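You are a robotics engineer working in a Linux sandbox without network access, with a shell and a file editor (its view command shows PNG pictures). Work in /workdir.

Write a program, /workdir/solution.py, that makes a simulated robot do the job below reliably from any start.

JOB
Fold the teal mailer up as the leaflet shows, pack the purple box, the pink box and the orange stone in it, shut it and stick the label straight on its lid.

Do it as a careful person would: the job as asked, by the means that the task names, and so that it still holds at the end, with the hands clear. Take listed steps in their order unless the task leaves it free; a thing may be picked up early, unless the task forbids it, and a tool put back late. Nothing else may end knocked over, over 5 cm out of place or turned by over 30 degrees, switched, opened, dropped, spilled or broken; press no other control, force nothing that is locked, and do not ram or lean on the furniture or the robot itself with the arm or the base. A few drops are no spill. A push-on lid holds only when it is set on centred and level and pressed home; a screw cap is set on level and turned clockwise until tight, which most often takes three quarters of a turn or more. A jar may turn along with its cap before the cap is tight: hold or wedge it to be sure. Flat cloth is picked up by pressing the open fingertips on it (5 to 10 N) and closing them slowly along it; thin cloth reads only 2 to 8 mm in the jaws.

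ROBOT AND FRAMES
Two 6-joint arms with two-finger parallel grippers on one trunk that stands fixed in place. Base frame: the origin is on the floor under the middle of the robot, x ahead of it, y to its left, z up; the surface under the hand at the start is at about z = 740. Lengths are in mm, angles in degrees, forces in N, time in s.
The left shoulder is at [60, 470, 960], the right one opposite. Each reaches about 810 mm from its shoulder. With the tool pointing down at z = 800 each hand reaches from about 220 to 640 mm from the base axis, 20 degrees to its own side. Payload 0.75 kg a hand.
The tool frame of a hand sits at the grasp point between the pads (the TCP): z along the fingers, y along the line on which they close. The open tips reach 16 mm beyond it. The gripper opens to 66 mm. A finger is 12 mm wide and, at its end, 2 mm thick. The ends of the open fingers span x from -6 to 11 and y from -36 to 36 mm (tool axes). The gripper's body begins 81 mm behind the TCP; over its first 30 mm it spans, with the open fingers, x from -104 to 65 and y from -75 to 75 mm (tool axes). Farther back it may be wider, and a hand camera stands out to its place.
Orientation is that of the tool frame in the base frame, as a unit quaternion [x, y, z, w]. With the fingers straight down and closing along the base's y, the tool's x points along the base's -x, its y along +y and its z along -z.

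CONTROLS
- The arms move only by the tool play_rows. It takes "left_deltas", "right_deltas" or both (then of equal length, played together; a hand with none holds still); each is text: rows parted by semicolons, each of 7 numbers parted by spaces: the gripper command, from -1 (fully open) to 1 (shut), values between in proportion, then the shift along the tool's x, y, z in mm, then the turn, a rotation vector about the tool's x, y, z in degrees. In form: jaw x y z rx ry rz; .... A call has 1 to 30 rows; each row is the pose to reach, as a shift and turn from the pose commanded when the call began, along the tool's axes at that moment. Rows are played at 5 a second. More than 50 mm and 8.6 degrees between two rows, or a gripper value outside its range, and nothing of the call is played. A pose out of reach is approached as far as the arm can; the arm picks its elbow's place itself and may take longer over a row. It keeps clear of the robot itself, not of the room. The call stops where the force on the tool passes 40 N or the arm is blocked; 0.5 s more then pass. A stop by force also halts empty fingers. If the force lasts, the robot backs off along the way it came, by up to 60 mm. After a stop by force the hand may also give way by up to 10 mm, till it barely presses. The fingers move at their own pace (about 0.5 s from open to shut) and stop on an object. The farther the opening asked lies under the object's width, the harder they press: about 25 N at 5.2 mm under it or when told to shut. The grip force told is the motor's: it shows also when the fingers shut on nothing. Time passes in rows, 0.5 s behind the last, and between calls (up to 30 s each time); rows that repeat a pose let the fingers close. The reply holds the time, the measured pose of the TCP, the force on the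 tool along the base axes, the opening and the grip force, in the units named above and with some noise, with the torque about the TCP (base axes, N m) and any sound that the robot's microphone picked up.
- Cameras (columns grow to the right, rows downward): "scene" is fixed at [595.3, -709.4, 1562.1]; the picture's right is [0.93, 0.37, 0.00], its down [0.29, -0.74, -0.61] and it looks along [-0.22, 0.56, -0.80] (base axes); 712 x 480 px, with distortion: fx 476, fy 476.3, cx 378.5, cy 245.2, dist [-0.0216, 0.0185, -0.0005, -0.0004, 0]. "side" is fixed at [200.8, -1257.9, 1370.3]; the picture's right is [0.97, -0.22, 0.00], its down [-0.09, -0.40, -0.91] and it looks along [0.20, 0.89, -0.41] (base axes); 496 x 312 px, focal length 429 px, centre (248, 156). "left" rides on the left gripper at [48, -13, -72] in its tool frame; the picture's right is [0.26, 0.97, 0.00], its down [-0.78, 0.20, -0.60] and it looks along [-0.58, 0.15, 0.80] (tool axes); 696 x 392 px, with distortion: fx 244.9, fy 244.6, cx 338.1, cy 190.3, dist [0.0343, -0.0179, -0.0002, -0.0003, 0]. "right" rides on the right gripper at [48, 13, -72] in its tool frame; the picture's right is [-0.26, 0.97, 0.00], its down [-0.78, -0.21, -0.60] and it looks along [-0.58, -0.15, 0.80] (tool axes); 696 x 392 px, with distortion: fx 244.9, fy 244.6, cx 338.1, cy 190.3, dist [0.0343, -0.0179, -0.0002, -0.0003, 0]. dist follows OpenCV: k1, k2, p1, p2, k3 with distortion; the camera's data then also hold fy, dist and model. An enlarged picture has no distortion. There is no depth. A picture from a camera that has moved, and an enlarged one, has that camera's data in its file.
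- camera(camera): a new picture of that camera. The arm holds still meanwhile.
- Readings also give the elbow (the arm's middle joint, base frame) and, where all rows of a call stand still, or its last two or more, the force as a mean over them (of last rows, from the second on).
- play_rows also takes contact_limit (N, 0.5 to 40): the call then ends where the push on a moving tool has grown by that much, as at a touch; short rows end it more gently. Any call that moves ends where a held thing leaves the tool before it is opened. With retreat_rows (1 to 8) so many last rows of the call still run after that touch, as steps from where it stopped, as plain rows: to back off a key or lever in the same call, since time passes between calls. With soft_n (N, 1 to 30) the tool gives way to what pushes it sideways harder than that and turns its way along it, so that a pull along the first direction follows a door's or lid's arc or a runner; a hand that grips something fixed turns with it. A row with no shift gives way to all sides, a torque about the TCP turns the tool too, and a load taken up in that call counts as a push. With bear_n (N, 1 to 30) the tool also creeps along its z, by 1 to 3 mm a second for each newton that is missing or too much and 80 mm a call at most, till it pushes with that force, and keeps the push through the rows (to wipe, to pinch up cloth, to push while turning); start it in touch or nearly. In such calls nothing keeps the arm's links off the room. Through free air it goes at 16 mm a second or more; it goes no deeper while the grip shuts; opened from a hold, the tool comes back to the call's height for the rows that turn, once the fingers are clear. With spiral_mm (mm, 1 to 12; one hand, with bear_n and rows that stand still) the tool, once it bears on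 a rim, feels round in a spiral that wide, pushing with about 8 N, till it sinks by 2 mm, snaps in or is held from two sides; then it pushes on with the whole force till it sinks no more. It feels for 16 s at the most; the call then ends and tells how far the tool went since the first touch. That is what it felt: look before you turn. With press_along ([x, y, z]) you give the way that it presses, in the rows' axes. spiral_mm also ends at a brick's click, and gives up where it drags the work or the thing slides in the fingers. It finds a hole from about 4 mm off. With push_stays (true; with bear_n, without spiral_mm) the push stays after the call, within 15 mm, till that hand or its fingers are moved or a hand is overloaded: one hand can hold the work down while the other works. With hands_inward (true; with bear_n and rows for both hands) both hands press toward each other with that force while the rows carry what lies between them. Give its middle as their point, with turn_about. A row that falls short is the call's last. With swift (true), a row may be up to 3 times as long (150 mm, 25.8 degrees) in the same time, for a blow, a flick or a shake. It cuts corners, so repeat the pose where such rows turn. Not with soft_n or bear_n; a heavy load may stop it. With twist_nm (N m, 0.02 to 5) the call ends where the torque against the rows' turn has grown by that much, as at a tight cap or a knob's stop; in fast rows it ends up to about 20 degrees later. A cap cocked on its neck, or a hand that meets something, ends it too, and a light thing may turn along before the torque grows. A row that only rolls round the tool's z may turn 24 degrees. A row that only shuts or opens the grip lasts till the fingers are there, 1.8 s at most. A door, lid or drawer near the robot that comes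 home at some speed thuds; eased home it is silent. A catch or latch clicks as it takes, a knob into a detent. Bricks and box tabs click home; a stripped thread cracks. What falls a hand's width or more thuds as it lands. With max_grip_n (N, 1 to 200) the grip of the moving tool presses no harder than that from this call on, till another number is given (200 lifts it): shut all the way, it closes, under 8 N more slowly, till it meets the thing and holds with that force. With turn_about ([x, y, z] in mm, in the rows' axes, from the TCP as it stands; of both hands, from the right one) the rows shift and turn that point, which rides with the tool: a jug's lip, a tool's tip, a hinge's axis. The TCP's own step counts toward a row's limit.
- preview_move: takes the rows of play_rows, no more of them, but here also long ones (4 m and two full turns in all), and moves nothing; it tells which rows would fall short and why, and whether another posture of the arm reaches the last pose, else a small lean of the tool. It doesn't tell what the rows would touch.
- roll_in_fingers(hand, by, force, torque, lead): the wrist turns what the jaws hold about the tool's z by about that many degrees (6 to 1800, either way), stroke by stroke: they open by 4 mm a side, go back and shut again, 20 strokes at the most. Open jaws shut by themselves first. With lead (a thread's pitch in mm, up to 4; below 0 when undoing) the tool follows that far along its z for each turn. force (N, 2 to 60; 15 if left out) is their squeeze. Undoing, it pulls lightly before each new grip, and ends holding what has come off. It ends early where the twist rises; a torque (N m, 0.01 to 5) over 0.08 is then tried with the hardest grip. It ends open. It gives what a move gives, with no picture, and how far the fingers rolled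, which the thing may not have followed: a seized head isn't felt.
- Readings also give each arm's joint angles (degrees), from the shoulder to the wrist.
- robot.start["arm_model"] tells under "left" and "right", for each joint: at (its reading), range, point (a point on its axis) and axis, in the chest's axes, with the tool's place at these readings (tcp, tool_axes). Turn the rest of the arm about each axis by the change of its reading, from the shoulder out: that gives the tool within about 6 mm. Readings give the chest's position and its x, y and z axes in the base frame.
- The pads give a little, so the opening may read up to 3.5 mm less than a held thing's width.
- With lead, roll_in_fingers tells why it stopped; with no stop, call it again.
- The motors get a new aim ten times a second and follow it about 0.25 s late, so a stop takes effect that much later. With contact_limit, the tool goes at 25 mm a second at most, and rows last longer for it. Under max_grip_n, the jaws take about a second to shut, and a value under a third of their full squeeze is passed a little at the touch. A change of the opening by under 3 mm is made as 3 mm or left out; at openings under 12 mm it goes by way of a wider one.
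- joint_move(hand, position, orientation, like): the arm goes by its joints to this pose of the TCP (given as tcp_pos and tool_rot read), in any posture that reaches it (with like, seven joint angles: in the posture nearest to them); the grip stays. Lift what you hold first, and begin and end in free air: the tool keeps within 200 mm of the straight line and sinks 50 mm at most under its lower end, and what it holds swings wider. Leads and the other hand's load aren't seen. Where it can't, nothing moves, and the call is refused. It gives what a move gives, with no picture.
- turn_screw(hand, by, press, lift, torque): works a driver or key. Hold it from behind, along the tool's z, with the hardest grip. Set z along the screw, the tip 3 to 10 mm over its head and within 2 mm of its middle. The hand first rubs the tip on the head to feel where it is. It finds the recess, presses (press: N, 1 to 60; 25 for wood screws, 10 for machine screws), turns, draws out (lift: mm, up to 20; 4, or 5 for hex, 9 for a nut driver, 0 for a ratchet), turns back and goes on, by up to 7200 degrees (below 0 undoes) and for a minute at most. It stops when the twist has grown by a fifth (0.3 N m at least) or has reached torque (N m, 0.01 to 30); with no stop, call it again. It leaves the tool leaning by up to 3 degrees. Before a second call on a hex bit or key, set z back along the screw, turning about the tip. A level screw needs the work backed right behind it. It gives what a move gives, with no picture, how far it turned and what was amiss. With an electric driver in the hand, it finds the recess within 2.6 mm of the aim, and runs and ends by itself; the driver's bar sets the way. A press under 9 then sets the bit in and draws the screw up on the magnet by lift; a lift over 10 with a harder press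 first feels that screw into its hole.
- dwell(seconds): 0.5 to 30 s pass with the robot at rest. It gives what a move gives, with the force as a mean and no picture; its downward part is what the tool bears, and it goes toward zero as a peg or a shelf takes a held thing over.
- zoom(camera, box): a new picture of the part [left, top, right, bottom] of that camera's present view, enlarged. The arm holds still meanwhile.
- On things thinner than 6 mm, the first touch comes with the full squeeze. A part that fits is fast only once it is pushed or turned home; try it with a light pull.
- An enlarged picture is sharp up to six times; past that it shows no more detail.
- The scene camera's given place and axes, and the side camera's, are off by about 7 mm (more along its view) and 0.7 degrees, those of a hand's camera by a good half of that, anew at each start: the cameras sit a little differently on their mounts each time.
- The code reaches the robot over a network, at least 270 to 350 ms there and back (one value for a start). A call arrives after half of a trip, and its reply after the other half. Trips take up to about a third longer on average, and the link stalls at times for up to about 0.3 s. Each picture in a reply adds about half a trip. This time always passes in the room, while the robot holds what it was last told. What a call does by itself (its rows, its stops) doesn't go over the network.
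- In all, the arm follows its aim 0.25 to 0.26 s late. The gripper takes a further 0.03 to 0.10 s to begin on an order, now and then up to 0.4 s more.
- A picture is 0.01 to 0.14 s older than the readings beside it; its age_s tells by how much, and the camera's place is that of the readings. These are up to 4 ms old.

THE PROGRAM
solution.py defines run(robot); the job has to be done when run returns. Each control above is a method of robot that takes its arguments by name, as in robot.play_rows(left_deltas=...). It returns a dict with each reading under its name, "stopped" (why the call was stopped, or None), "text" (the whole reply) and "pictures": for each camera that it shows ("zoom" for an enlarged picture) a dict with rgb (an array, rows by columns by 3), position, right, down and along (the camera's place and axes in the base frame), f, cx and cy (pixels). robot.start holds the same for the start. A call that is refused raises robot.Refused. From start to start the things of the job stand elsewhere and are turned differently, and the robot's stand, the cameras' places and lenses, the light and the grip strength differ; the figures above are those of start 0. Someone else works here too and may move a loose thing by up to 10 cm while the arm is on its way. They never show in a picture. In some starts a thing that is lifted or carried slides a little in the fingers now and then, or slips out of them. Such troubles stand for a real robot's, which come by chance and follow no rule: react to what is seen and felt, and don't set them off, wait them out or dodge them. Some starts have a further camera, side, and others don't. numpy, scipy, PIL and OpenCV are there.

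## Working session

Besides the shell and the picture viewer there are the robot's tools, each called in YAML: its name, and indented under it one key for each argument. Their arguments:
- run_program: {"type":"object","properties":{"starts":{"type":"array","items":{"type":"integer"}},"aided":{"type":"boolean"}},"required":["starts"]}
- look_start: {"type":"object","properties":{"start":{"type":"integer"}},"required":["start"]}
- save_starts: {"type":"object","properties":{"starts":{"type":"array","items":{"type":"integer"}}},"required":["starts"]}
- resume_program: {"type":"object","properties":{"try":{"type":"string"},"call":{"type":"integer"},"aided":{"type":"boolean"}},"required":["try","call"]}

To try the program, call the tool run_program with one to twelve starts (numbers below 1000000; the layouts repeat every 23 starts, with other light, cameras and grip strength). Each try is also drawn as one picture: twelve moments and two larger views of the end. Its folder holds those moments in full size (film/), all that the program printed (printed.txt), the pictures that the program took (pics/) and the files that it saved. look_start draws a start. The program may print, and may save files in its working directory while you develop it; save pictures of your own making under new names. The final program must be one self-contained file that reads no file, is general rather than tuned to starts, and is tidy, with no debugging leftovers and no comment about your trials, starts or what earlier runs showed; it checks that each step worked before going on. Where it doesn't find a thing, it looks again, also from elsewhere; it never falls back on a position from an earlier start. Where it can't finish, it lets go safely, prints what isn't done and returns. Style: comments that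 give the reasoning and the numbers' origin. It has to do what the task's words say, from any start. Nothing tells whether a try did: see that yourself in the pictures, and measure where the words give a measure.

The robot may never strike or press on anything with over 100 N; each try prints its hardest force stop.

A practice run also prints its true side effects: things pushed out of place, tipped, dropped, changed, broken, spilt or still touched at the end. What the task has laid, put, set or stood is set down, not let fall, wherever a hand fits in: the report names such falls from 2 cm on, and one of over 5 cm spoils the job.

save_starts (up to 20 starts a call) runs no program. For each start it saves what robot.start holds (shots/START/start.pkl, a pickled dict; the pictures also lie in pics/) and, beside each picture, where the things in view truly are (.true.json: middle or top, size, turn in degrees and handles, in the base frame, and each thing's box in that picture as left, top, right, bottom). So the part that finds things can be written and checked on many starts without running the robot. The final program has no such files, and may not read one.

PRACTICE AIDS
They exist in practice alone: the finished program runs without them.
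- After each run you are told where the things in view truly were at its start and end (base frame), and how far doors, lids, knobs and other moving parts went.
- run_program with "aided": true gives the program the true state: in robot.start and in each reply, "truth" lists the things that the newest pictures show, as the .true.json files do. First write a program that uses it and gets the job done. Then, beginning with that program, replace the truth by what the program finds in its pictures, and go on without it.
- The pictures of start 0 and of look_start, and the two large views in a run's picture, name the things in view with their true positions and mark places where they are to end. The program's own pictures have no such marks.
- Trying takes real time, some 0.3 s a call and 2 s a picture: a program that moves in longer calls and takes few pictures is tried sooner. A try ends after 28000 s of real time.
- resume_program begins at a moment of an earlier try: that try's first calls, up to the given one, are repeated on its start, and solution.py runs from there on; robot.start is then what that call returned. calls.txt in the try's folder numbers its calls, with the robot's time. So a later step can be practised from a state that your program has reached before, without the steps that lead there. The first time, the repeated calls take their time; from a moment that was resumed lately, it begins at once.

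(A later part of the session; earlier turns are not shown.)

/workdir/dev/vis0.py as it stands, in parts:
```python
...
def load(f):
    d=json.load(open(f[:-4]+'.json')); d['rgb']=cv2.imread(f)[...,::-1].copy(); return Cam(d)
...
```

```bash
cd /workdir; cat src/c_cal.py src/d_shape.py
```

```text
# ---------------------------------------------------------------- finding the blank, calibrating the arms

def plan_view(view, image, z, cell, x_range=(100, 900), y_range=(-800, 700)):
    """An image laid out on a level plane: rows run along x, columns along y."""
    x, y = np.meshgrid(np.arange(*x_range, cell), np.arange(*y_range, cell), indexing="ij")
    points = np.stack([x, y, np.full(x.shape, z)], -1).astype(float)
    ahead = (points - view.p) @ view.R[:, 2] > 0.45 * np.linalg.norm(points - view.p, axis=-1)
    return sample(image, np.where(ahead[..., None], view.project(points), -99)), points


def find_blank(views):
    """Search every place and turn for the flat blank. Returns it and the share of it that was matched."""
    cell, half = 5, 60
    evidence = 0
    for view in views:
        teal, points = plan_view(view, view.teal, TABLE + CARD, cell)
        red = plan_view(view, view.red, TABLE + CARD, cell)[0]
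        evidence = evidence + np.where(teal > 0.13, 1.0, np.where(red > 75, -1.0, 0.0))
    evidence = np.clip(evidence, -1, 1).astype(np.float32)
    best = (-np.inf, None)
    for yaw in range(0, 360, 4):
        shape = np.zeros((2 * half + 1,) * 2, np.uint8)
        for _, _, _, outline in PANELS.values():
            cv2.fillPoly(shape, [np.round((outline @ about_z(yaw)[:2, :2].T)[:, ::-1] / cell + half).astype(np.int32)], 1)
        template = 2.0 * shape - cv2.dilate(shape, np.ones((9, 9), np.uint8))
        score = cv2.filter2D(evidence, -1, template.astype(np.float32), borderType=cv2.BORDER_CONSTANT)
        at = np.unravel_index(score.argmax(), score.shape)
        if score[at] / shape.sum() > best[0]:
            best = (score[at] / shape.sum(), Mailer(*points[at][:2], wrap(yaw)))
    return best[1], best[0]


def finger_wire(opening):
    """Points on the outline of the last 25 mm of both fingers, as the hand camera sees them, and points just past them."""
    edges = (((12.4, 12.8, -9), (7.2, 2.2, 16), 7), ((7.2, 0, 16), (-2.5, 0, 16), 3), ((-2.5, 0, 16), (-11.1, 2.3, -9), 7))
    points, beyond = [], []
    for s in (-1, 1):
        for a, b, count in edges:
            a, b = (vec(v[0], s * (v[1] + opening / 2), v[2]) for v in (a, b))
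            for f in np.linspace(0.15, 0.85, count) if count > 3 else (0.35, 0.55, 0.75):
                points.append(a + (b - a) * f)
                beyond.append(points[-1] + 0.3 * s * unit(b - a))
    return np.array(points), np.array(beyond)


def camera_seat(arm, views):
    """How far the hand camera sits from its nominal place, from the open fingers' outline in its pictures."""
    view = views[0]
    image = np.mean([v.bright for v in views], 0)       # the fingers stay, the background averages out
    points, beyond = finger_wire(66)

    def pixels(shift):
        return view.project(points - shift, arm.lens, arm.lens_axes)

    along = view.project(beyond, arm.lens, arm.lens_axes) - pixels(0)
    out = np.c_[-along[:, 1], along[:, 0]] / np.linalg.norm(along, axis=1)[:, None]
    grid = np.stack(np.meshgrid(*[np.arange(-13.0, 14)] * 3), -1).reshape(-1, 1, 3)
    tone = np.log(image + 15)
    contrast = np.clip(sample(tone, pixels(grid) + 2 * out) - sample(tone, pixels(grid) - 2 * out), -0.5, 0.7)
    shift = grid[np.argmax(contrast.mean(1) - 2e-4 * (grid[:, 0] ** 2).sum(1)), 0]
    steps = np.arange(-4, 4.1, 0.25)
    for _ in range(3):
        line = sample(image, pixels(shift)[:, None] + out[:, None] * steps[None, :, None])
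        rise = np.maximum(line[:, 8:] - line[:, :-8], 0) ** 4 + 1e-6
        target = pixels(shift) + out * ((rise * steps[4:-4]).sum(1) / rise.sum(1))[:, None]
        shift = least_squares(lambda d: np.r_[((pixels(d) - target) * out).sum(1), 0.05 * d], shift, loss="soft_l1", f_scale=0.4).x
    return shift


class Sighting:
    """A hand camera's pose relative to the mailer, with the arm's readings at that moment."""

    def __init__(self, arm, mailer, pose, information):
        self.side, self.q, self.way, self.load = arm.side, arm.q.copy(), arm.way.copy(), arm.load_signs(arm.q)
        self.p, self.R = mailer.local(pose[0]), mailer.axes.T @ pose[1]
        into = np.kron(np.eye(2), mailer.axes)
        # What the error model leaves unexplained is about 0.7 mm and 0.15 degrees.
        covariance = np.linalg.inv(into.T @ information @ into + 1e-4 * np.eye(6)) + np.diag([0.5] * 3 + [0.02] * 3)
        self.whiten = np.linalg.cholesky(np.linalg.inv(covariance)).T


def calibrate(arms, mailer, sightings, seats):
    """Fit both arms' errors and the mailer's place to the sightings. Returns the mailer and each sighting's misfit."""
    sigma = {side: ERROR_SIGMA.copy() for side in SIDES}
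    prior = {side: np.zeros(30) for side in SIDES}
    for side, seat in seats.items():
        prior[side][SEAT][:3], sigma[side][SEAT][:3] = seat, 0.4

    def misses(side, error, place):
        placed = Mailer(*place)
        out = [(error - prior[side]) / sigma[side]]
        for s in sightings:
            if s.side == side:
                p, R = arms[side].camera_pose(s.q, error, s.way, s.load)
                out.append(s.whiten @ np.r_[placed.local(p) - s.p, np.degrees(cv2.Rodrigues(placed.axes.T @ R @ s.R.T)[0].ravel())])
        return np.concatenate(out)

    x = np.r_[arms["left"].error, arms["right"].error, mailer.x, mailer.y, mailer.yaw]
    for _ in range(4):
        normal, gradient, misfit = np.eye(63) * 1e-4, np.zeros(63), []
        for k, side in enumerate(SIDES):
            columns = np.r_[30 * k:30 * k + 30, 60:63]
            own = x[columns]
            miss = misses(side, own[:30], own[30:])
            J = np.column_stack([(misses(side, (own + d)[:30], (own + d)[30:]) - miss) / 0.01 for d in 0.01 * np.eye(33)])
            size = np.sqrt((miss[30:].reshape(-1, 6) ** 2).mean(1))
            weight = np.r_[np.ones(30), np.repeat(1 / np.maximum(size / 1.5, 1), 6)]
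            normal[np.ix_(columns, columns)] += (J.T * weight) @ J
            gradient[columns] += (J.T * weight) @ miss
            misfit += list(size)
        x = x - np.linalg.solve(normal, gradient)
    arms["left"].error, arms["right"].error = x[:30], x[30:60]
    return mailer.copy(x=x[60], y=x[61], yaw=x[62]), np.array(misfit)


class Eyes(Rig):
    """The robot with its cameras."""

    def __init__(self, robot):
        super().__init__(robot)
        self.fixed = {}          # the fixed cameras' corrected poses
        self.mailer = None

    def look(self, camera, box=None):
        if box is None:
            view = View(self.call("camera", camera=camera)["pictures"][camera])
        else:
            view = View(self.call("zoom", camera=camera, box=[int(v) for v in box])["pictures"]["zoom"])
        if camera in SIDES:
            view.p, view.R = self.arms[camera].camera_pose(self.arms[camera].q)
        elif camera in self.fixed:
            view.p, view.R = self.fixed[camera]
        return view

    def rest(self, side):
        """The hand's station beside the work, high and out of the cameras' way."""
        return vec(300, 400 * self.arms[side].sign, 1000), tool_axes(-UP, vec(0, 1, 0)), -1

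    def sight(self, side, sightings):
        """Take a hand picture of the flat blank and note where it was taken from."""
        arm, view = self.arms[side], self.look(side)
        wide = sum(s.side == side for s in sightings) < 3
        tries = [self.mailer] + ([find_blank([view])[0]] if wide else [])
        fits = [(fit_mailer(m, [view], {}, (12, 4), (40, 28, 20, 14, 8, 5, 3, 3) if wide else (20, 14, 8, 5, 3, 3)), m) for m in tries]
        (_, poses, fit), placed = max(fits, key=lambda f: f[0][2]["good"])
        if fit["good"] >= 60 and fit["share"] > 0.6:
            sightings.append(Sighting(arm, placed, poses[0], fit["information"]))
        return view, fit


# ---------------------------------------------------------------- keeping the hands clear

class Solid:
    """A convex body, given as rings of four corners each."""

    def __init__(self, rings):
        rings = np.array(rings, float)
        self.planes = np.unique(ConvexHull(rings.reshape(-1, 3)).equations.round(4), axis=0)
        edges = [(r[k], r[k - 1]) for r in rings for k in range(4)] + [(a[k], b[k]) for a, b in zip(rings, rings[1:]) for k in range(4)]
        self.points = np.unique(np.vstack([np.linspace(a, b, int(np.linalg.norm(b - a) / 22) + 2) for a, b in edges]).round(2), axis=0)

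    def distance(self, points):
        return (points @ self.planes[:, :3].T + self.planes[:, 3]).max(1)


def hand_part(*sections):
    """From rectangular sections: depth behind the fingertips, x from, x to, y from, y to."""
    return Solid([[(x0, y0, -d), (x1, y0, -d), (x1, y1, -d), (x0, y1, -d)] for d, x0, x1, y0, y1 in sections])


# Measured on pictures of the gripper; the origin is the point between the fingertips' ends.
FINGER = hand_part((0, -4.8, 4.9, 0, 2.2), (30, -16, 14, 0, 14), (65, -28, 28, 0, 25), (90, -28, 28, 0, 25))
PALM = (hand_part((88, -32, 28, -75, 75), (125, -32, 28, -75, 75)),       # rail
        hand_part((125, -37, 33, -35, 35), (245, -37, 33, -35, 35)),      # motor and wrist
        hand_part((86, 28, 64, -26, 26), (122, 28, 64, -26, 26)),         # the camera in use
        hand_part((100, -114, -32, -26, 26), (165, -114, -32, -26, 26)))  # the stalk opposite
PALM_POINTS = np.vstack([part.points for part in PALM])


def hand_points(station):
    """Points on the palm and on the fingers of a hand at this station."""
    tip, R, jaw = station
    finger = FINGER.points + (0, 16.5 * (1 - jaw), 0)
    return PALM_POINTS @ R.T + tip, np.vstack([finger, finger * (1, -1, 1)]) @ R.T + tip


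def hand_distance(station, points, fingers=True):
    """How near the points come to the hand, or to its palm alone."""
    tip, R, jaw = station
    local = (points - tip) @ R
    local = local[(np.abs(local - (-25, 0, -120)) < (140, 125, 175)).all(1)]
    if not len(local):
        return 50.0
    parts = [part.distance(local).min() for part in PALM]
    if fingers:
        parts.append(FINGER.distance(np.c_[local[:, 0], np.abs(local[:, 1]) - 16.5 * (1 - jaw), local[:, 2]]).min())
    return min(parts)


def plate_distance(points):
    """The plate that carries the arms ends at x = 175 and is 833 high."""
    return np.maximum(points[:, 0] - 175, points[:, 2] - 833).min()


def surface_samples(name):
    outline = PANELS[name][3]
    grid = np.stack(np.meshgrid(*[np.arange(a + 8, b, 18) for a, b in zip(outline.min(0), outline.max(0))]), -1).reshape(-1, 2)
    grid = grid[inside(outline, grid)]
    return np.vstack([RIMS[name][0][::2], np.c_[grid, np.zeros(len(grid))]])


SURFACES = {name: surface_samples(name) for name in PANELS}


def card_points(mailer, names=PANELS):
    frames = mailer.frames()
    return np.vstack([SURFACES[name] @ frames[name][0].T + frames[name][1] for name in names])


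class Surroundings:
    """What a hand has to keep clear of: the table, the robot's own plate, things, card that stands up, the other hand."""

    def __init__(self, things, mailers, touched=(), others=()):
        self.things, self.others = things, others
        card = np.unique(np.vstack([card_points(m, [name for name in PANELS if name not in touched or name == "floor"]) for m in mailers]).round(1), axis=0)
        self.points = np.vstack([card[card[:, 2] > TABLE + 8]] + [thing.points for thing in things])

    def clearance(self, station):
        palm, fingers = hand_points(station)
        hand = np.vstack([palm, fingers])
        gaps = [palm[:, 2].min() - TABLE - CARD, plate_distance(hand), hand_distance(station, self.points)]
        gaps += [thing.distance(hand).min() for thing in self.things]
        gaps += [min(hand_distance(other, hand), hand_distance(station, np.vstack(hand_points(other)))) - 4 for other in self.others]
        return min(gaps)


def other_side(side):
    return SIDES[side == "left"]


def some(stations, count=5):
    return [stations[k] for k in np.unique(np.linspace(0, len(stations) - 1, count).round().astype(int))]


class Hands(Eyes):
    """The robot, choosing among ways to hold its hands and finding paths between them."""

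    things = ()

    def station(self, side):
        return self.arms[side].aim() + (self.arms[side].jaw,)

    def go(self, side, stations, **options):
        return self.move(**{side: stations}, **options)

    def around(self, side, touched=(), mailers=None, others=None):
        others = [self.station(other_side(side))] if others is None else others
        return Surroundings(self.things, mailers or [self.mailer], touched, others)

    def rank(self, side, options, around, count=1):
        """The cheapest of (cost, stations) pairs, once tight reach and clearance are charged for."""
        arm, reached, found = self.arms[side], [], []
        for cost, stations in options:
            q, room = arm.postures(stations)
            if room.min() > 0 and np.abs(np.diff(q, axis=0)).max(initial=0) < 100:
                reached.append((cost + max(0, 30 - room.min()) ** 2 / 30 + np.abs(q[:, 5]).max() / 60, len(reached), stations, q))
        for cost, _, stations, q in sorted(reached):
            if len(found) >= count and cost >= found[count - 1][0]:
                break
            gap = 20
            for station, angles in zip(some(stations), some(q)):
                if gap > 3:
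                    # The robot shuns its plate by its own readings, which are a little off.
                    tcp, R = arm.chain(angles)[:2]
                    gap = min(gap, around.clearance(station), plate_distance(np.vstack(hand_points((tcp + R @ TIP, R, station[2])))) - 3)
            if gap > 3:
                found = sorted(found + [(cost + (20 - gap) ** 2 / 6, stations)], key=lambda f: f[0])
        return found[:count]

    def best(self, side, options, around):
        return (self.rank(side, options, around) or [(np.inf, None)])[0]

    def choose(self, side, options, around, purpose):
        stations = self.best(side, options, around)[1]
        if stations is None:
            raise GiveUp(f"the {side} hand has no room to {purpose}")
        return stations

    def pair(self, side, options, touched, helps, held, mailers):
        """The cheapest way for one hand to work while the other stays at the last station of a way to help."""
        found = (np.inf, None, None)
        for cost, work in self.rank(side, options, self.around(side, touched, mailers[:1], []), 20):
            if cost < found[0]:
                more, help_ = self.best(other_side(side), helps, self.around(other_side(side), held, mailers, some(work)))
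                found = min(found, (cost + more, work, help_), key=lambda f: f[0])
        return found

    def travel(self, side, goal, settle=0):
        """Go from one free place to another by the joints, over whatever stands between."""
        arm, around, start = self.arms[side], self.around(side), self.station(side)
        enough = min(25, around.clearance(start) - 2, around.clearance(goal) - 2)
        paths = []
        for height in (0, 40, 80, 130, 190, 250):
            ends = []
            for tip, R, jaw in (start, goal):
                raised = [(tip + UP * height + unit((arm.points[1] - tip) * (1, 1, 0)) * back, R, jaw) for back in range(0, height + 1, 20)]
                room = arm.postures(raised)[1]
                ends.append(raised[np.argmax(np.minimum(room, 3))])
            q = arm.postures([start] + ends + [goal])[0]
            rows = []
            for a, b, jaw in zip(q, q[1:], (start[2], goal[2], goal[2])):
                count = int(np.ceil(np.abs((b - a) / (3, 3, 4, 7, 6, 7)).max() + 1e-6))
                rows += [(a + (b - a) * f, jaw) for f in np.arange(1, count + 1) / count]
            poses = [arm.true_pose(q, way=np.zeros(6)) + (jaw,) for q, jaw in rows[::2]]
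            paths.append((min(around.clearance((tcp + R @ TIP, R, jaw)) for tcp, R, jaw in poses), rows))
            if paths[-1][0] >= enough:
                break
        rows = max(paths, key=lambda path: path[0])[1]
        rows[-1] = (arm.posture(*goal[:2], rows[-1][0])[0], goal[2])
        done = self.play({side: rows})
        if done and settle and self.lag(side) > 1.2:
            done = self.play({side: rows[-1:]}, from_reading=True)
        return done

    def make_room(self, side, *stations):
        """Send the other hand aside where it is near these stations."""
        other = self.station(other_side(side))
        if min(np.linalg.norm(other[0] - s[0]) for s in stations) < 330:
            self.park(other_side(side))

    def park(self, side):
        self.travel(side, self.rest(side))
```

```bash
cd /workdir; cat src/e_fold.py
```

```text
# ---------------------------------------------------------------- folding

SHUT, OPEN = 1.0, -1.0
TAGS = {"L": -1, "R": 1}
TAG_OF = {"left": "L", "right": "R"}


def branch(name):
    """A panel with all that hang on it."""
    return [name] + [n for child, (parent, *_) in PANELS.items() if parent == name for n in branch(child)]


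def rest_after(peak):
    """The angle that a crease springs back to, as measured on the ears and walls."""
    return 0.56 * (peak - 6.5)


def swung(mailer, name, angle):
    """The mailer at some moments while this crease folds to the angle."""
    return [mailer.folded({name: a}) for a in np.linspace(mailer.angles[name], angle, 8)]


def leaning(out, lean, slant=0.0, roll=0.0):
    """Tool axes: the fingers down and closing along out, the wrist leaning towards out, then slanted round it."""
    return turned(out * slant) @ tool_axes(-UP * cosd(lean) - out * sind(lean), out) @ about_z(roll)


def low_corner(R, width=2.2):
    """How far a fingertip's lowest corner lies under its middle."""
    return 5 * abs(R[2, 0]) + width * abs(R[2, 1])


def backed(station, distance, jaw=None):
    """The station drawn back along the fingers."""
    return station[0] - distance * station[1][:, 2], station[1], station[2] if jaw is None else jaw


def raised(station, height):
    return (station[0] + UP * height,) + tuple(station[1:])


def carried(station, name, before, after):
    """The station of a hand that holds this panel, once the mailer has moved or folded."""
    (R, t), (Q, u) = before.frames()[name], after.frames()[name]
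    return u + Q @ R.T @ (station[0] - t), Q @ R.T @ station[1], SHUT


class Edge:
    """A free edge of the flat blank: the panel that folds, a point of its crease, the way out, and how far the edge is."""

    def __init__(self, mailer, name, along):
        _, crease, out, _ = PANELS[name]
        self.name, self.aside = name, abs(along) * (name == "front")
        self.length = {"front": 57.4, "outer": 121.9}.get(name.split(" ")[0], 49.5)
        self.width = 182 if name == "front" else 54
        self.start = max(mailer.angles[name], np.degrees(13 / self.length))      # where a finger fits under it
        self.crease, self.out = mailer.at(*(crease + along * np.abs(cross(out, UP)))), mailer.axes @ out

    def way(self, angle):
        return self.out * cosd(angle) + UP * sind(angle)

    def at(self, radius, angle, off=0.0):
        """A point off the panel's outer face."""
        return self.crease + UP * CARD / 2 + radius * self.way(angle) + (CARD / 2 + off) * self.way(angle - 90)


def edges(mailer, name):
    """Places to work on a panel's edge: the middle of an ear's straight end, both sides of the front wall's notch."""
    return [Edge(mailer, name, along) for along in ((-65, -38, 38, 65) if name == "front" else (75,) if "ear" in name else (-25, 0, 25))]


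class Folder(Hands):
    # ------------------------------------------------------------ raking up a flat edge

    def rake_ways(self, mailer, name):
        for edge in edges(mailer, name):
            for slant in (0, -10, 10, -20, 20, -30, 30):
                for roll in (0, 180):
                    for tilt in (38, 31):
                        yield edge.aside / 30 + abs(slant) * 0.8 + (38 - tilt), self.rake_stations(edge, slant, roll, tilt)

    @staticmethod
    def rake_stations(edge, slant, roll, tilt):
        def grip(opening, rise):
            """The outer tip on the table just beyond the edge, and the inner one this far above the card."""
            R = leaning(edge.out, np.degrees(np.arcsin((CARD + rise) / opening)), slant, roll)
            outer = edge.at(edge.length + 4.5, 0) + UP * low_corner(R)
            return outer - R[:, 1] * np.sign(R[:, 1] @ edge.out) * opening / 2, R, jaw_for(opening)

        start, axis = grip(66, 0.3), cross(edge.out, UP)
        closing = [grip(66 - 3.2 * k, rise) for k, rise in enumerate((-0.5, -0.9, -1.2, -1.5, -1.7, -1.9), 1)]
        tip, R, jaw = closing[3]
        return [raised(start, 45), start] + closing + [(edge.crease + turned(axis * tilt) @ (tip - edge.crease), turned(axis * tilt) @ R, jaw)]

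    def rake(self, side, name):
        """Pinch a flat panel between a fingertip at its edge and one pressing near its crease, and tip it up."""
        arm = self.arms[side]
        above, start, *closing, end = self.choose(side, self.rake_ways(self.mailer, name), self.around(side), "lift an edge")
        edge, swing = edges(self.mailer, name)[0], turn_of(end[1] @ closing[3][1].T)
        push = -12 * UP - 2.5 * edge.out
        self.travel(side, above)
        self.go(side, [raised(start, 7), start, arm.pushing(start, -3 * UP)], step=5, free=False)
        self.note(side, "down")
        # The hand levels out as the jaws close, until the inner tip drags the edge against the outer one.
        for station in closing:
            self.go(side, [arm.pushing(station, push)] * 2, free=False, max_grip_n=10)
            if arm.opening > 33 * (1 - station[2]) + 0.8 and self.reply[side + "_gripper_force"] > 7:
                break
        self.note(side, "in")
        hinge = edge.crease + edge.out * (4.5 + min(edge.length - arm.opening, 0)) + UP * CARD
        turns = [turned(unit(swing) * a) for a in np.r_[2, np.linspace(7, np.linalg.norm(swing), 6)]]
        path = [(hinge + Q @ (station[0] - hinge), Q @ station[1], jaw_for(arm.opening - 9)) for Q in turns]
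        self.go(side, [arm.pushing(s, -11 * UP) for s in path], turn=8, free=False, max_grip_n=6)
        self.note(side, "up", True)
        # The inner tip comes out of the crease upright, while the outer one swings clear of the edge.
        leave = [arm.pushing(s[:2] + (OPEN,), -2 * UP) for s in path[:2:-1]]
        self.go(side, leave + [raised(backed(path[3], 0, OPEN), h) for h in (6, 50)], turn=8, free=False, max_grip_n=200)
        self.mailer = self.mailer.folded({name: 0.56 * (np.linalg.norm(swing) - 11)})

    # ------------------------------------------------------------ holding the blank

    def press_ways(self, side, mailer):
        home = unit((self.arms[side].points[1] - mailer.at(0, 0, 0)) * (1, 1, 0))
        leans = [(home, 10)] + [(about_z(heading) @ home, lean) for heading in (0, -35, 35) for lean in (25, 40)]
        for x in (-65, -35, 0, 35, 65):
            for y in (-20, 31):
                for out, lean in leans:
                    for roll in (0, 90, -90):
                        station = (mailer.at(x, y, CARD + 1), leaning(out, lean, 0, roll), SHUT)
                        yield abs(lean - 25) / 5 + abs(x) / 7, [raised(station, 70), station]

    def press(self, side, stations):
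        above, station = stations
        self.travel(side, above)
        self.go(side, [raised(station, 8)])
        self.go(side, [station, self.arms[side].pushing(station, -15 * UP)], step=4, free=False)
        self.note(side, "press")

    def lift_off(self, side):
        tip, R = self.arms[side].tip()
        self.go(side, [(tip, R), (tip + UP * 80, R)], free=False)

    def pinch_ways(self, side, mailer, name):
        """Ways to take an upright panel from above, 18 mm under its top edge, with the pads in its plane."""
        Q = mailer.frames()[name][0]
        normal, down = Q[:, 2], -Q @ PANELS[name][2]
        spots = [(x, -92) for x in (-60, -28, 28, 60)] if name == "front" else [(TAGS[name[-1]] * 122, 84)]
        for spot in spots:
            for slant in (0, -15, 15, -30, 30):
                for roll in (0, 180):
                    station = (mailer.on(name, *spot), turned(normal * slant) @ tool_axes(down, normal) @ about_z(roll), jaw_for(40))
                    yield abs(slant) / 8, [backed(station, 55), station]

    def pinch(self, side, name, work=()):
        around = self.around(side, branch(name), others=some(work, 8) or None)
        return self.take_hold(side, *self.choose(side, self.pinch_ways(side, self.mailer, name), around, "take hold of the blank"))

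    def take_hold(self, side, above, station):
        arm = self.arms[side]
        self.travel(side, above)
        self.go(side, [station], step=15, settle=1)
        self.go(side, [station[:2] + (SHUT,)] * 4, max_grip_n=200)
        self.note(side, "pinch")
        return 1.0 < arm.opening < 6

    def bear_down(self, side, force):
        """The arms give 4 mm for each newton sideways, so a hand holds the blank by pressing it on the table."""
        arm = self.arms[side]
        self.go(side, [arm.pushing(arm.tip() + (arm.jaw,), -force * UP)], step=5, free=False)

    def let_go(self, side):
        station = self.arms[side].tip() + (SHUT,)
        self.go(side, [station] + [backed(station, 0, jaw_for(40))] * 2 + [backed(station, 55, jaw_for(40))], step=20)

    def hoisted(self, side, point):
        """The station of a hand on the front wall that tips the blank about the flap's end, so that this point rises 20 mm."""
        tip, R = self.arms[side].tip()
        hinge, Q = self.mailer.at(0, 264, 0), turned(self.mailer.axes[:, 0] * np.degrees(20 / (self.mailer.local(point)[1] - 264)))
        return hinge + Q @ (tip - hinge), Q @ R, SHUT

    # ------------------------------------------------------------ folding a panel that lies on the table

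    def sweep_ways(self, mailer, name, peak):
        for edge in edges(mailer, name):
            for lean in (30, 20):
                for slant in (0, -15, 15, -30, 30):
                    for roll in (0, 180):
                        R = leaning(edge.out, lean, slant, roll)
                        yield (30 - lean) / 2 + abs(slant) / 5 + edge.aside / 8, self.sweep_stations(edge, edge.start, peak, R, 50 if lean == 30 else 66)

    @staticmethod
    def sweep_stations(edge, start, peak, R, opening):
        outward = R[:, 1] * np.sign(R[:, 1] @ edge.out)
        finger = np.degrees(np.arctan2(-R[2, 2], -R[:, 2] @ edge.out))
        lowest = TABLE + 2 + 5 * abs(R[2, 0]) + 2.2 * abs(R[2, 1])

        def station(angle):
            """The edge lies on the outer finger's pad, until the panel stands steeper than the finger and its tip takes over."""
            if angle >= finger:
                tip = edge.at(edge.length - 14, angle)
            else:
                tip = edge.at(edge.length, angle)
                tip = tip + R[:, 2] * min((tip[2] - lowest) / -R[2, 2], np.interp(angle - start, [15, 45], [11, 14]))
            return tip - outward * opening / 2, R, jaw_for(opening)

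        arc = [station(a) for a in np.linspace(start, peak, int((peak - start) * edge.length / 500) + 2)]
        outside = (arc[0][0] + 10 * edge.out,) + arc[0][1:]
        return [raised(outside, 50), outside] + arc

    def sweep(self, side, name, peak, stations, holder=None):
        """Set a finger against a panel's edge and push it over to this angle.

        A holder on the front wall first lifts the blank, so that the finger gets under an edge that lies flat."""
        arm, edge = self.arms[side], edges(self.mailer, name)[0]
        above, outside, *arc = stations
        angles = np.linspace(edge.start, peak, len(arc))
        if holder:
            down = self.arms[holder].tip() + (SHUT,)
            self.go(holder, [self.hoisted(holder, outside[0])], step=12, free=False)
        self.go(side, [raised(outside, 6), outside], step=15)
        arc = [arm.pushing(s, -edge.out * np.interp(a, [15, 40], [edge.width / 60, 0])) for s, a in zip(arc, angles)]
        self.go(side, arc[:1], step=4, free=False)
        self.note(side, "under", True)
        if holder:
            self.go(holder, [down], step=8, free=False)
            self.bear_down(holder, 10)
            self.note(side, "down", True)
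        self.go(side, arc[1:], step=12, free=False)
        self.note(side, "peak", True)
        rest = rest_after(peak)
        back = [s for s, a in zip(arc, angles) if a > rest - 600 / edge.length][::-1]
        clear = (back[-1][0] + 22 * edge.way(rest),) + back[-1][1:]
        self.go(side, back[1:] + [clear, raised(clear, 40)], step=15)
        self.mailer = self.mailer.folded({name: rest})

    # ------------------------------------------------------------ folding an ear of the upright front wall

    def ear_ways(self, mailer, name, peak):
        upright = mailer
        for turn in range(0, 360, 45):
            R = leaning(about_z(turn) @ mailer.axes[:, 0], 0)
            # Where it meets the ear's top edge, the pair of shut fingers is about 22 mm thick.
            arc = [(upright.folded({name: a}).on(name, TAGS[name[-1]] * 131, -82, -12), R, SHUT) for a in np.linspace(-25, peak, 14)]
            yield 0, [raised(arc[0], 50)] + arc

    def turn_ear(self, side, name, peak, stations, holder):
        above, *arc = stations
        self.bear_down(holder, 10)
        self.go(side, arc[:1], step=15)
        self.go(side, arc[1:], step=10, free=False)
        self.note(side, "peak", True)
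        rest = rest_after(peak)
        back = arc[:int(len(arc) * (rest + 5) / (peak + 25)) - 1:-1]
        self.go(side, back + [raised(back[-1], 50)], step=15)
        self.mailer = self.mailer.folded({name: rest})

    def fold(self, name, peak):
        """One hand holds the blank while the other bends a crease to this angle."""
        ways, bend = (self.ear_ways, self.turn_ear) if "front ear" in name else (self.sweep_ways, self.sweep)
        by_wall = name != "front" and self.mailer.angles["front"] > 60
        plans = {}
        for side in SIDES:
            helps = self.pinch_ways(other_side(side), self.mailer, "front") if by_wall else self.press_ways(other_side(side), self.mailer)
            plans[side] = self.pair(side, ways(self.mailer, name, peak), branch(name), list(helps),
                                    ("front",) * by_wall, swung(self.mailer, name, peak))
        side = min(plans, key=lambda side: plans[side][0])
        cost, work, hold = plans[side]
        if work is None:
            raise GiveUp(f"the hands have no room to fold the {name}")
        self.report(side, cost, work, hold)
        self.make_room(side, work[0])
        self.travel(side, work[0])
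        if by_wall:
            self.take_hold(other_side(side), *hold)
            # Left to itself the wall sinks back a little each time that it is held.
            upright = self.mailer.folded({"front": 80})
            self.go(other_side(side), [carried(hold[1], "front", self.mailer, upright)], free=False)
        else:
            self.press(other_side(side), hold)
        bend(side, name, peak, work, other_side(side) if by_wall else None)
        (self.let_go if by_wall else self.lift_off)(other_side(side))

    # ------------------------------------------------------------ raising the back wall, rolling the sides

    def raise_ways(self, mailer, tag):
        """Ways to pinch a back ear and swing the back wall up by it, as far as the hand can lean."""
        name, start = "back ear " + tag, mailer.angles["back"]
        normal = mailer.frames()[name][0][:, 2]
        lid = card_points(mailer, branch("lid"))
        for spot in ((111, 95), (120, 86)):
            for lean in range(-20, 31, 7):
                for roll in (0, 180):
                    R = tool_axes(np.cross(normal, np.cross(normal, turned(mailer.axes[:, 0] * lean) @ UP)), normal) @ about_z(roll)
                    grip = (mailer.on(name, TAGS[tag] * spot[0], spot[1]), R, jaw_for(36))
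                    if hand_distance(grip, lid) < 8:
                        continue
                    for end in {min(89, start + gain) for gain in range(30, 71, 6)}:
                        arc = [carried(grip, name, mailer, mailer.folded({"back": start + f * (end - start), name: mailer.angles[name] * (1 - f) + 88 * f}))
                               for f in np.linspace(0, 1, 9)[1:]]
                        yield 2 * max(0, 48 - end) if start < 20 else 2 * (89 - end) + 40 * (end < 89), [backed(grip, 55), grip] + arc

    def raise_back(self):
        """Hand over hand, as no hand can lean through a right angle. Returns the hand that ends up holding the wall."""
        def plan(side):
            return self.best(side, self.raise_ways(self.mailer, TAG_OF[side]), self.around(side, branch("back")))

        holder = None
        for _ in range(4):
            side = other_side(holder) if holder else min(SIDES, key=lambda side: plan(side)[0])
            above, grip, *arc = self.choose(side, self.raise_ways(self.mailer, TAG_OF[side]), self.around(side, branch("back")), "raise the back wall")
            self.take_hold(side, above, grip)
            if holder:
                self.let_go(holder)
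                self.park(holder)
            holder = side
            self.go(side, [self.arms[side].pushing(s, -2 * UP) for s in arc], turn=5, free=False)
            self.note(side, "up", True)
            gain = turn_of(arc[-1][1] @ grip[1].T) @ self.mailer.axes[:, 0]
            self.mailer = self.mailer.folded({"back": self.mailer.angles["back"] + gain})
            if self.mailer.angles["back"] > 86:
                self.bear_down(side, 8)
                return side
        raise GiveUp("the back wall does not come upright")

    def roll_ways(self, mailer, tag):
        for along in (0, -10, -20):
            for slant in (0, 8, 16, 24, 32):
                for lean in (12, 4):
                    for roll in (0, 180):
                        yield abs(along) / 4 + slant / 6 + (12 - lean) / 4, self.roll_stations(mailer, tag, along, slant, lean, roll)

    @staticmethod
    def roll_stations(mailer, tag, along, slant, lean, roll):
        """The inner fingertip pushes the side up, over and down inside; the outer one comes down behind the wall."""
        s = TAGS[tag]
        out = s * mailer.axes[:, 0]

        def station(x, z, lean, opening):
            R = leaning(out, lean, s * slant, roll)
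            return mailer.at(s * x, along, z) + R[:, 1] * np.sign(R[:, 1] @ out) * opening / 2, R, jaw_for(opening)

        stations = []
        for angle in np.linspace(mailer.angles["outer " + tag] - 6, 80, 5):
            # The edge slides on the finger's back, which is 11 mm from the pad there.
            x, z = HALF_X + 122 * cosd(angle), 122 * sind(angle)
            stations.append(station(x + 12 / cosd(lean) - 22 * sind(lean), z - 22 * cosd(lean), lean, 20))
        for angle in np.linspace(0, 90, 7):
            x, z = 91 - 42 * sind(angle) + 3 * cosd(angle), 60 + 42 * cosd(angle) + 2.5 * sind(angle)
            stations.append(station(x, z, lean, np.interp(angle, [0, 45], [30, 62])))
        for angle, spare in ((15, 12), (30, 3), (42, 0), (54, 0), (66, 0), (78, 0)):
            x, z = 85 - 37 * cosd(angle), 61 - 37 * sind(angle)
            tilt = np.interp(angle, [15, 66], [lean, 0])
            stations.append(station(x, z, tilt, (95.5 + spare - x) / cosd(tilt)))
        stations.append(stations[-1][:2] + (SHUT,))
        return [raised(stations[0], 50)] + stations

    def roll(self, side, tag):
        touched = branch("outer " + tag) + ["front ear " + tag, "back ear " + tag]
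        above, *path = self.choose(side, self.roll_ways(self.mailer, tag), self.around(side, touched), "roll a side wall")
        self.travel(side, above)
        self.go(side, path[:1], step=15)
        for part in (path[1:6], path[6:9], path[9:12], path[12:14], path[14:16], path[16:18]):
            self.go(side, part, step=7, free=False)
            self.note(side, "roll", True)
        self.go(side, path[-1:] * 5, free=False, max_grip_n=15)
        self.note(side, "squeeze", True)
        self.let_go(side)
```

```bash
cd /workdir; cat src/z_dev.py; cat x.py; cat dry.py; cat L; cat build.py
```

```text
# ---------------------------------------------------------------- development only
import pickle, os, time, traceback
np.set_printoptions(precision=1, suppress=True, linewidth=220)
LOG = open('log.txt', 'a', buffering=1)
def log(*a): print(*a, file=LOG)
_call = Rig.call
def _counted(self, name, **k):
    r = _call(self, name, **k)
    self.n = getattr(self, 'n', 0) + 1
    odd=[l for l in r['text'].split('\n') if l.strip() and not l.startswith(('left_', 'right_', 'chest', 't:')) and 'allow a turn' not in l]
    if odd and name not in ('camera','zoom') and (r.get('stopped') or any(w in r['text'] for w in ('out of reach','micro','sound','click','thud','heard')) or getattr(self,'loud',0)): log('  !', self.n, odd, {k:v for k,v in r.items() if 'sound' in k or 'hear' in k})
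    if 'truth' in r:
        self.truth = getattr(self, 'truth', {})
        for t in r['truth']: self.truth[t['name'].replace('teal mailer ', '')] = dict(t, n=self.n)
    return r
Rig.call = _counted
def _pack(v):
    if type(v).__name__ in globals() and isinstance(globals()[type(v).__name__],type) and type(v).__module__==_pack.__module__: return ('__obj',type(v).__name__,_pack(v.__dict__))
    if isinstance(v,dict): return {k:_pack(x) for k,x in v.items()}
    if type(v) in (list,tuple): return type(v)(_pack(x) for x in v)
    return v
def _unpack(v):
    if type(v) is tuple and len(v)==3 and isinstance(v[0],str) and v[0]=='__obj':
        o=globals()[v[1]].__new__(globals()[v[1]]); o.__dict__.update(_unpack(v[2])); return o
    if isinstance(v,dict): return {k:_unpack(x) for k,x in v.items()}
    if type(v) in (list,tuple): return type(v)(_unpack(x) for x in v)
    return v
def save(job, name):
    d = {k: _pack(v) for k, v in job.__dict__.items() if k not in ('robot', 'reply')}
    pickle.dump(d, open(f'ck_{name}.pkl', 'wb')); log('CHECKPOINT', name, 'call', job.n)
def restore(cls, robot, path):
    d = _unpack(pickle.load(open('/workdir/runs/' + path, 'rb'))); job = cls.__new__(cls); job.__dict__.update(d); job.robot = robot; job.reply = robot.start
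    for s, a in d['arms'].items():
        if isinstance(a,dict): job.arms[s] = Arm.__new__(Arm); job.arms[s].extra_lead = np.zeros((2, 6)); job.arms[s].__dict__.update(a)
    if isinstance(d['mailer'],dict): job.mailer = Mailer(0, 0, 0); job.mailer.__dict__.update(d['mailer'])
    return job
def angles(job, tag=''):
    T = job.truth; m = T.get('teal mailer')
    log(job.n, tag, 'T:', m['centre'], m['yaw'], m['tilt'], {k.replace('left ', 'L').replace('right ', 'R').replace(' wall', ''): round(t['now']) for k, t in T.items() if 'now' in t and t['n'] == job.n and abs(t['now']-job.__dict__.setdefault('told',{}).get(k,0)) > 1.5})
    job.__dict__.setdefault('told',{}).update({k:t['now'] for k,t in T.items() if 'now' in t and t['n']==job.n and abs(t['now']-job.told.get(k,0))>1.5})
def snap(job, tag='', side=None, centre=None, size=200):
    if side: v = job.look(side)
    else:
        if not hasattr(job, 'scene0'): w = job.look('scene'); job.scene0 = (w.p, w.R, w.f, w.centre)
        p, R, f, c = job.scene0; q = ((job.mailer.at(0, 20, 40) if centre is None else centre) - p) @ R; u = q[:2] / q[2] * f + c; h = size * f[0] / q[2]
        v = job.look('scene', [max(0, u[0] - h), max(0, u[1] - h * .7), min(712, u[0] + h), min(480, u[1] + h * .7)])
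    os.makedirs('s', exist_ok=True); cv2.imwrite(f's/{job.n:04d}_{tag}.png', v.rgb[..., ::-1])
    if hasattr(job, 'truth'): angles(job, tag)
    return v
def state(job, side, tag=''):
    a = job.arms[side]; t, R = a.tip()
    log(job.n, tag, side[0], 'tip', job.mailer.local(t), 'lag', job.mailer.axes.T @ (t - a.aim()[0]), 'F', job.mailer.axes.T @ a.force, 'q', a.q.round(), 'o', a.opening)
def H(J, z, y): return J.mailer.axes @ tool_axes(z, y)
def F(J, p, R, which=0, o=0): return (J.mailer.at(*p) - which * o / 2 * R[:, 1], R, jaw_for(o))
def retruth(J):
    m=J.truth['teal mailer']; J.mailer.x,J.mailer.y=m['centre'][:2]; J.mailer.yaw=m['yaw']
def pick(J,side,p,z,y):
    """of the two rolls, the one with the wrist nearest its middle"""
    a=J.arms[side]; best=None
    for s in (1,-1):
        R=H(J,z,s*np.array(y,float)); q,m=a.posture(J.mailer.at(*p),R,a.q)
        c=m*50+abs(q[5])
        if best is None or c<best[0]: best=(c,R)
    return best[1]

def face(J,z,x):
    z=unit(z); return H(J,z,cross(z,np.array(x,float)))

def note(J,side,tag,pic=False):
    a=J.arms[side]; t,R=a.tip(); m=J.mailer
    A,B=sorted((m.local(t+s*R[:,1]*a.opening/2) for s in (1,-1)),key=lambda p:-np.hypot(*p[:2])); o=J.arms['left' if side=='right' else 'right']
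    log(J.n,tag,'A',A,'B',B,'aimz',round(a.aim()[0][2]-740,1),'F',m.axes.T@a.force,'o',a.opening,J.reply.get(side+'_gripper_force'),'other',round(np.linalg.norm(o.force)))
    if pic: snap(J,tag,side)
Folder.note=note
def peer(J,side,eye,target,roll,q0):
    a=J.arms[side]; al=unit(target-eye)
    r=unit(cross(al,UP)); C=np.column_stack([r,cross(al,r),al])@about_z(roll); R=C@a.lens_axes.T
    tip=eye-R@a.lens+R@TIP; q,m=a.posture(tip+UP*100,R,np.array(q0,float)); assert m<2
    J.play({side:[(a.q_aim+(q-a.q_aim)*f,-1) for f in np.linspace(0,1,30)[1:]]}); J.go(side,[(tip,R)],settle=1)
def closeup(J,side,point,size,tag):
    a=J.arms[side]; p,R=a.camera_pose(a.q); q=(point-p)@R; u=q[:2]/q[2]*245+(338,190); h=size*245/q[2]
    v=J.look(side,[u[0]-h,u[1]-h*.56,u[0]+h,u[1]+h*.56]); os.makedirs('s',exist_ok=True)
    im=v.rgb[..., ::-1]
    if v.R[2,1]>0: im=im[::-1,::-1]
    cv2.imwrite(f's/{J.n:04d}_{tag}.png',im); angles(J,tag)
TN={'front':'front wall','back':'back wall','lid':'lid','flap':'flap'}
for t,w in (('L','left'),('R','right')):
    TN.update({f'front ear {t}':f'{w} front ear',f'back ear {t}':f'{w} back ear',f'outer {t}':f'{w} outer wall',f'top {t}':f'{w} wall top',f'inner {t}':f'{w} inner wall',f'wing {t}':f'{w} lid wing'})
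def see(J,tag,side=None,**need):
    snap(J,tag,side)
    if 'DRY' in globals(): return
    retruth(J)
    for k,v in TN.items():
        if v in J.truth and 'now' in J.truth[v] and J.truth[v]['n']==J.n: J.mailer.angles[k]=J.truth[v]['now']
    for k,v in need.items(): assert J.mailer.angles[k.replace('_',' ')]>v,k
def brief(J,side,st):
    q,room=J.arms[side].postures(st); R=J.mailer.axes.T@st[1][1]
    return f"{side[0]} room {room.min():.0f} at {J.mailer.local(st[1][0]).round()} z {R[:,2].round(2).tolist()} x {R[:,0].round(1).tolist()}"
def report(J,side,cost,work,hold): log('   plan',round(cost,1),brief(J,side,work),'|',brief(J,other_side(side),hold))
Hands.report=report
_choose=Hands.choose
def _logged(self,side,options,around,purpose):
    st=_choose(self,side,options,around,purpose); log('   plan',purpose,brief(self,side,st),'gap',round(min(around.clearance(s) for s in some(st))),'n',len(st)); return st
Hands.choose=_logged
def block(x,y,yaw,sx,sy,z0,z1):
    Q=about_z(yaw); return Solid([[Q@vec(a*sx/2,b*sy/2,z)+vec(x,y,0) for a,b in ((-1,-1),(1,-1),(1,1),(-1,1))] for z in (z0,z1)])
def true_things(J,layout):
    l=pickle.load(open('/workdir/truths.pkl','rb'))[layout]['label']; c=vec(*l['centre'])+about_z(l['yaw'])[:,1]*37
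    J.things=[block(*c[:2],l['yaw'],120,118,740,816),block(*l['centre'][:2],l['yaw'],100,92,800,817)]
def why(J,side,options,around,top=12):
    a=J.arms[side]; rows=[]
    for k,(c,st) in enumerate(options):
        q,room=a.postures(st); gaps=[]
        for s in st:
            palm,f=hand_points(s); h=np.vstack([palm,f])
            g={'table':palm[:,2].min()-743,'plate':plate_distance(h),'card':hand_distance(s,around.points),'thing':min([t.distance(h).min() for t in around.things]+[99]),'hand':min([min(hand_distance(o,h),hand_distance(s,np.vstack(hand_points(o))))-4 for o in around.others]+[99])}
            gaps.append(g)
        w={n:(round(min(g[n] for g in gaps)),int(np.argmin([g[n] for g in gaps]))) for n in gaps[0] if min(g[n] for g in gaps)<20}
        R=J.mailer.axes.T@st[-1][1]
        rows.append((-min([room.min()]+[v[0] for v in w.values()]),k,f"c {c:.0f} room {room.min():.0f}@{room.argmin()} q {q[room.argmin()].round()} z {R[:,2].round(2).tolist()} x {R[:,0].round(1).tolist()} {w}"))
    for r in sorted(rows)[:top]: log(r[1],r[2])
_choose2=Hands.choose
def _why(self,side,options,around,purpose):
    options=list(options)
    try: return _choose2(self,side,options,around,purpose)
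    except GiveUp: why(self,side,options,around); raise
Hands.choose=_why
def run(robot):
    J=restore(Folder,robot,'053_start22/ck_back.pkl'); true_things(J,22); J.loud=1
    side,tag='left','L'
    touched = branch("outer " + tag) + ["front ear " + tag, "back ear " + tag]
    above, *path = J.choose(side, J.roll_ways(J.mailer, tag), J.around(side, touched), "roll a side wall")
    J.travel(side, above); J.go(side, path[:1], step=15)
    J.go(side,path[1:7],step=7,free=False); see(J,'pushed')
    J.go(side,path[5:1:-1],step=7,free=False); see(J,'released')
    J.go(side,[raised(path[2],80)]); J.park('left'); see(J,'free')
    R=H(J,(0,0.2,-1),(0,1,0)); R=pick(J,'left',(-40,-80,45),(0,0.2,-1),(0,1,0))
    J.travel('left',(J.mailer.at(-40,-90,110),R,1)); J.go('left',[(J.mailer.at(-40,-90,45),R,1),(J.mailer.at(-40,-56,45),R,1)],step=8,free=False); see(J,'front')
    J.go('left',[(J.mailer.at(-40,-90,45),R,1),(J.mailer.at(-40,-90,110),R,1)],step=8); J.park('left'); see(J,'frontfree')
    J.let_go('right'); see(J,'backfree'); J.park('right'); see(J,'end')
"""dry run of solution.py on an ideal robot (no physics): catches crashes and reach problems"""
import runpy,pickle,sys,os,numpy as np,shutil
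from scipy.spatial.transform import Rotation
shutil.rmtree('/tmp/dry',ignore_errors=True); os.makedirs('/tmp/dry'); os.chdir('/tmp/dry')
G=runpy.run_path('/workdir/solution.py'); G=G['run'].__globals__
START=pickle.load(open('/workdir/shots/%s/start.pkl'%(sys.argv[1] if len(sys.argv)>1 else 22),'rb'))
class Fake:
    Refused=RuntimeError; start=START; dry=True
jobs=[]
def call(self,name,**k):
    self.n=getattr(self,'n',0)+1; r=dict(START,stopped=None,text=''); r.pop('truth',None)
    if name in('camera','zoom'): r['pictures']=dict(r['pictures'],zoom=r['pictures'][k['camera']])
    for t in ('left_deltas','right_deltas'):
        if t in k:
            rows=np.array([[float(v) for v in x.split()] for x in k[t].split(';')]); assert len(rows)<=30
            self.rows=getattr(self,'rows',0)+len(rows)
    self.reply=r; return r
G['Rig'].call=call
send=G['Rig'].send
def send2(self,rows,options):
    ok=send(self,rows,options)
    for s in rows:
        a=self.arms[s]; a.q=a.q_aim.copy(); a.way=np.zeros(6); a.tcp,a.tcp_axes=a.chain(a.q)[:2]; a.opening=max(33*(1-a.jaw),2.4)
    return ok
G['Rig'].send=send2
G['angles']=lambda *a,**k:None
G['DRY']=True
try: G['run'](Fake()); print('dry run ok')
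finally:
    if '-v' in sys.argv: print(open('log.txt').read())
#!/bin/bash
# last run: log + montage of snaps
d=$(ls -d /workdir/runs/* | tail -1); echo $d; cat $d/log.txt | cut -c1-${W:-330}; tail -5 $d/printed.txt
ls $d/s/*.png >/dev/null 2>&1 && python3 /workdir/mont.py ${1:-4} ${2:-400} $d/s/*.png
import sys,glob
src=''.join(open(f).read() for f in sorted(glob.glob('/workdir/src/[a-y]_*.py')))
if len(sys.argv)>1: src+=open('/workdir/src/z_dev.py').read()+'\n'+open(sys.argv[1]).read()
compile(src,'solution.py','exec'); open('/workdir/solution.py','w').write(src)
```

```bash
cd /workdir; ls runs | tail -8; W=250 ./L 3 500; ls pics dev | head -60; python3 - <<'E'
import pickle
T=pickle.load(open('truths.pkl','rb'))[22]
for k,v in T.items(): print(k,{a:b for a,b in v.items() if a not in('name','box')})
E
```

```text
047_start22
048_start22
049_start22
050_start22
051_start22
052_start22
053_start22
054_start22
/workdir/runs/054_start22
   plan roll a side wall l room 51 at [-219.    0.   39.] z [0.07, 0.27, -0.96] x [-0.0, 1.0, 0.3] gap 19 n 20
196 pushed T: [421.0, 1.0, 743.0] -84.0 1 {'Rwall top': 3, 'Linner': 10, 'Router': 34, 'Rfront ear': 83, 'Lwall top': 11, 'Rback ear': 90, 'Louter': 90}
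198 released T: [421.0, 1.0, 742.0] -84.0 0 {'Linner': 2, 'Lwall top': 3, 'Louter': 56, 'back': 87}
202 free T: [421.0, 1.0, 742.0] -84.0 0 {'front': 76}
  ! 203 ['the right forearm leant on something, up to 5 N'] {}
  ! 204 ['left hand out of reach, approached as far as the arm can: row 1 (row 1: the arm would meet the other arm; short by 4.0 mm and 0.0 degrees)', 'the right forearm leant on something, up to 12 N'] {}
205 front T: [422.0, 1.0, 743.0] -85.0 1 {'Lfront ear': 82}
  ! 206 ['left hand out of reach, approached as far as the arm can: row 1 (row 1: the arm would meet the other arm; short by 4.0 mm and 1.0 degrees)', 'the right forearm leant on something, up to 12 N'] {}
  ! 207 ['the right forearm leant on something, up to 8 N'] {}
208 frontfree T: [423.0, 1.0, 742.0] -85.0 0 {}
210 backfree T: [423.0, 1.0, 761.0] -85.0 23 {'Rback ear': 86, 'front': 72, 'back': 42}
213 end T: [430.0, -3.0, 776.0] -85.0 41 {'Router': 31, 'Rfront ear': 80, 'Louter': 46}
dev:
__pycache__
kin0.py
lib0.py
vis0.py

pics:
teal mailer {'centre': [352.0, -22.0, 741.0], 'size': [186.0, 105.0, 3.0], 'yaw': -92.0, 'tilt': 0, 'foot_top_z': [740.0, 743.0]}
purple box {'centre': [481.0, 242.0, 748.0], 'size': [118.0, 28.0, 16.0], 'yaw': -166.0, 'tilt': 0, 'foot_top_z': [740.0, 756.0]}
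teal mailer inside {'top': [356.0, -22.0, 743.0], 'size': [142.0, 78.0], 'yaw': -92.0}
pink box {'centre': [259.0, -388.0, 748.0], 'size': [78.0, 40.0, 16.0], 'yaw': -93.0, 'tilt': 0, 'foot_top_z': [740.0, 756.0]}
orange stone {'centre': [404.0, -512.0, 749.0], 'size': [53.0, 83.0, 18.0], 'yaw': -100.0, 'tilt': 0, 'foot_top_z': [740.0, 758.0]}
label {'centre': [342.0, -363.0, 815.0], 'size': [100.0, 92.0, 0.0], 'yaw': -90.0, 'tilt': 0, 'foot_top_z': [814.0, 816.0]}
label feeder {'centre': [379.0, -364.0, 777.0], 'size': [120.0, 118.0, 75.0], 'yaw': -90.0, 'tilt': 0, 'foot_top_z': [740.0, 815.0]}
teal mailer right inner wall {'centre': [347.0, -209.0, 741.0], 'handles': [[346.0, -229.0, 741.0]], 'moves': 'turns', 'axis': [-1.0, 0.03, 0.0], 'pivot': [348.0, -180.0, 741.0], 'now': 0.0, 'shut_open': [90.0, 0.0]}
teal mailer front wall {'centre': [271.0, -20.0, 741.0], 'moves': 'turns', 'axis': [0.03, 1.0, 0.0], 'pivot': [299.0, -21.0, 741.0], 'now': -0.0, 'shut_open': [90.0, 0.0]}
teal mailer right wall top {'centre': [348.0, -177.0, 741.0], 'moves': 'turns', 'axis': [-1.0, 0.03, 0.0], 'pivot': [348.0, -173.0, 741.0], 'now': 0.0, 'shut_open': [90.0, 0.0]}
teal mailer left front ear {'centre': [275.0, 93.0, 741.0], 'handles': [[279.0, 110.0, 741.0]], 'moves': 'turns', 'axis': [1.0, -0.03, 0.0], 'pivot': [272.0, 70.0, 741.0], 'now': -0.0, 'shut_open': [90.0, 0.0]}
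teal mailer left outer wall {'centre': [355.0, 100.0, 741.0], 'moves': 'turns', 'axis': [1.0, -0.03, 0.0], 'pivot': [354.0, 71.0, 741.0], 'now': -0.0, 'shut_open': [90.0, 0.0]}
teal mailer right outer wall {'centre': [349.0, -145.0, 741.0], 'moves': 'turns', 'axis': [-1.0, 0.03, 0.0], 'pivot': [349.0, -115.0, 741.0], 'now': -0.0, 'shut_open': [90.0, 0.0]}
teal mailer left wall top {'centre': [356.0, 133.0, 741.0], 'moves': 'turns', 'axis': [1.0, -0.03, 0.0], 'pivot': [356.0, 129.0, 741.0], 'now': 0.0, 'shut_open': [90.0, 0.0]}
teal mailer right front ear {'centre': [269.0, -133.0, 741.0], 'handles': [[272.0, -150.0, 741.0]], 'moves': 'turns', 'axis': [-1.0, 0.03, 0.0], 'pivot': [267.0, -110.0, 741.0], 'now': -0.0, 'shut_open': [90.0, 0.0]}
teal mailer back wall {'centre': [434.0, -24.0, 741.0], 'moves': 'turns', 'axis': [-0.03, -1.0, 0.0], 'pivot': [404.0, -24.0, 741.0], 'now': -0.0, 'shut_open': [90.0, 0.0]}
```

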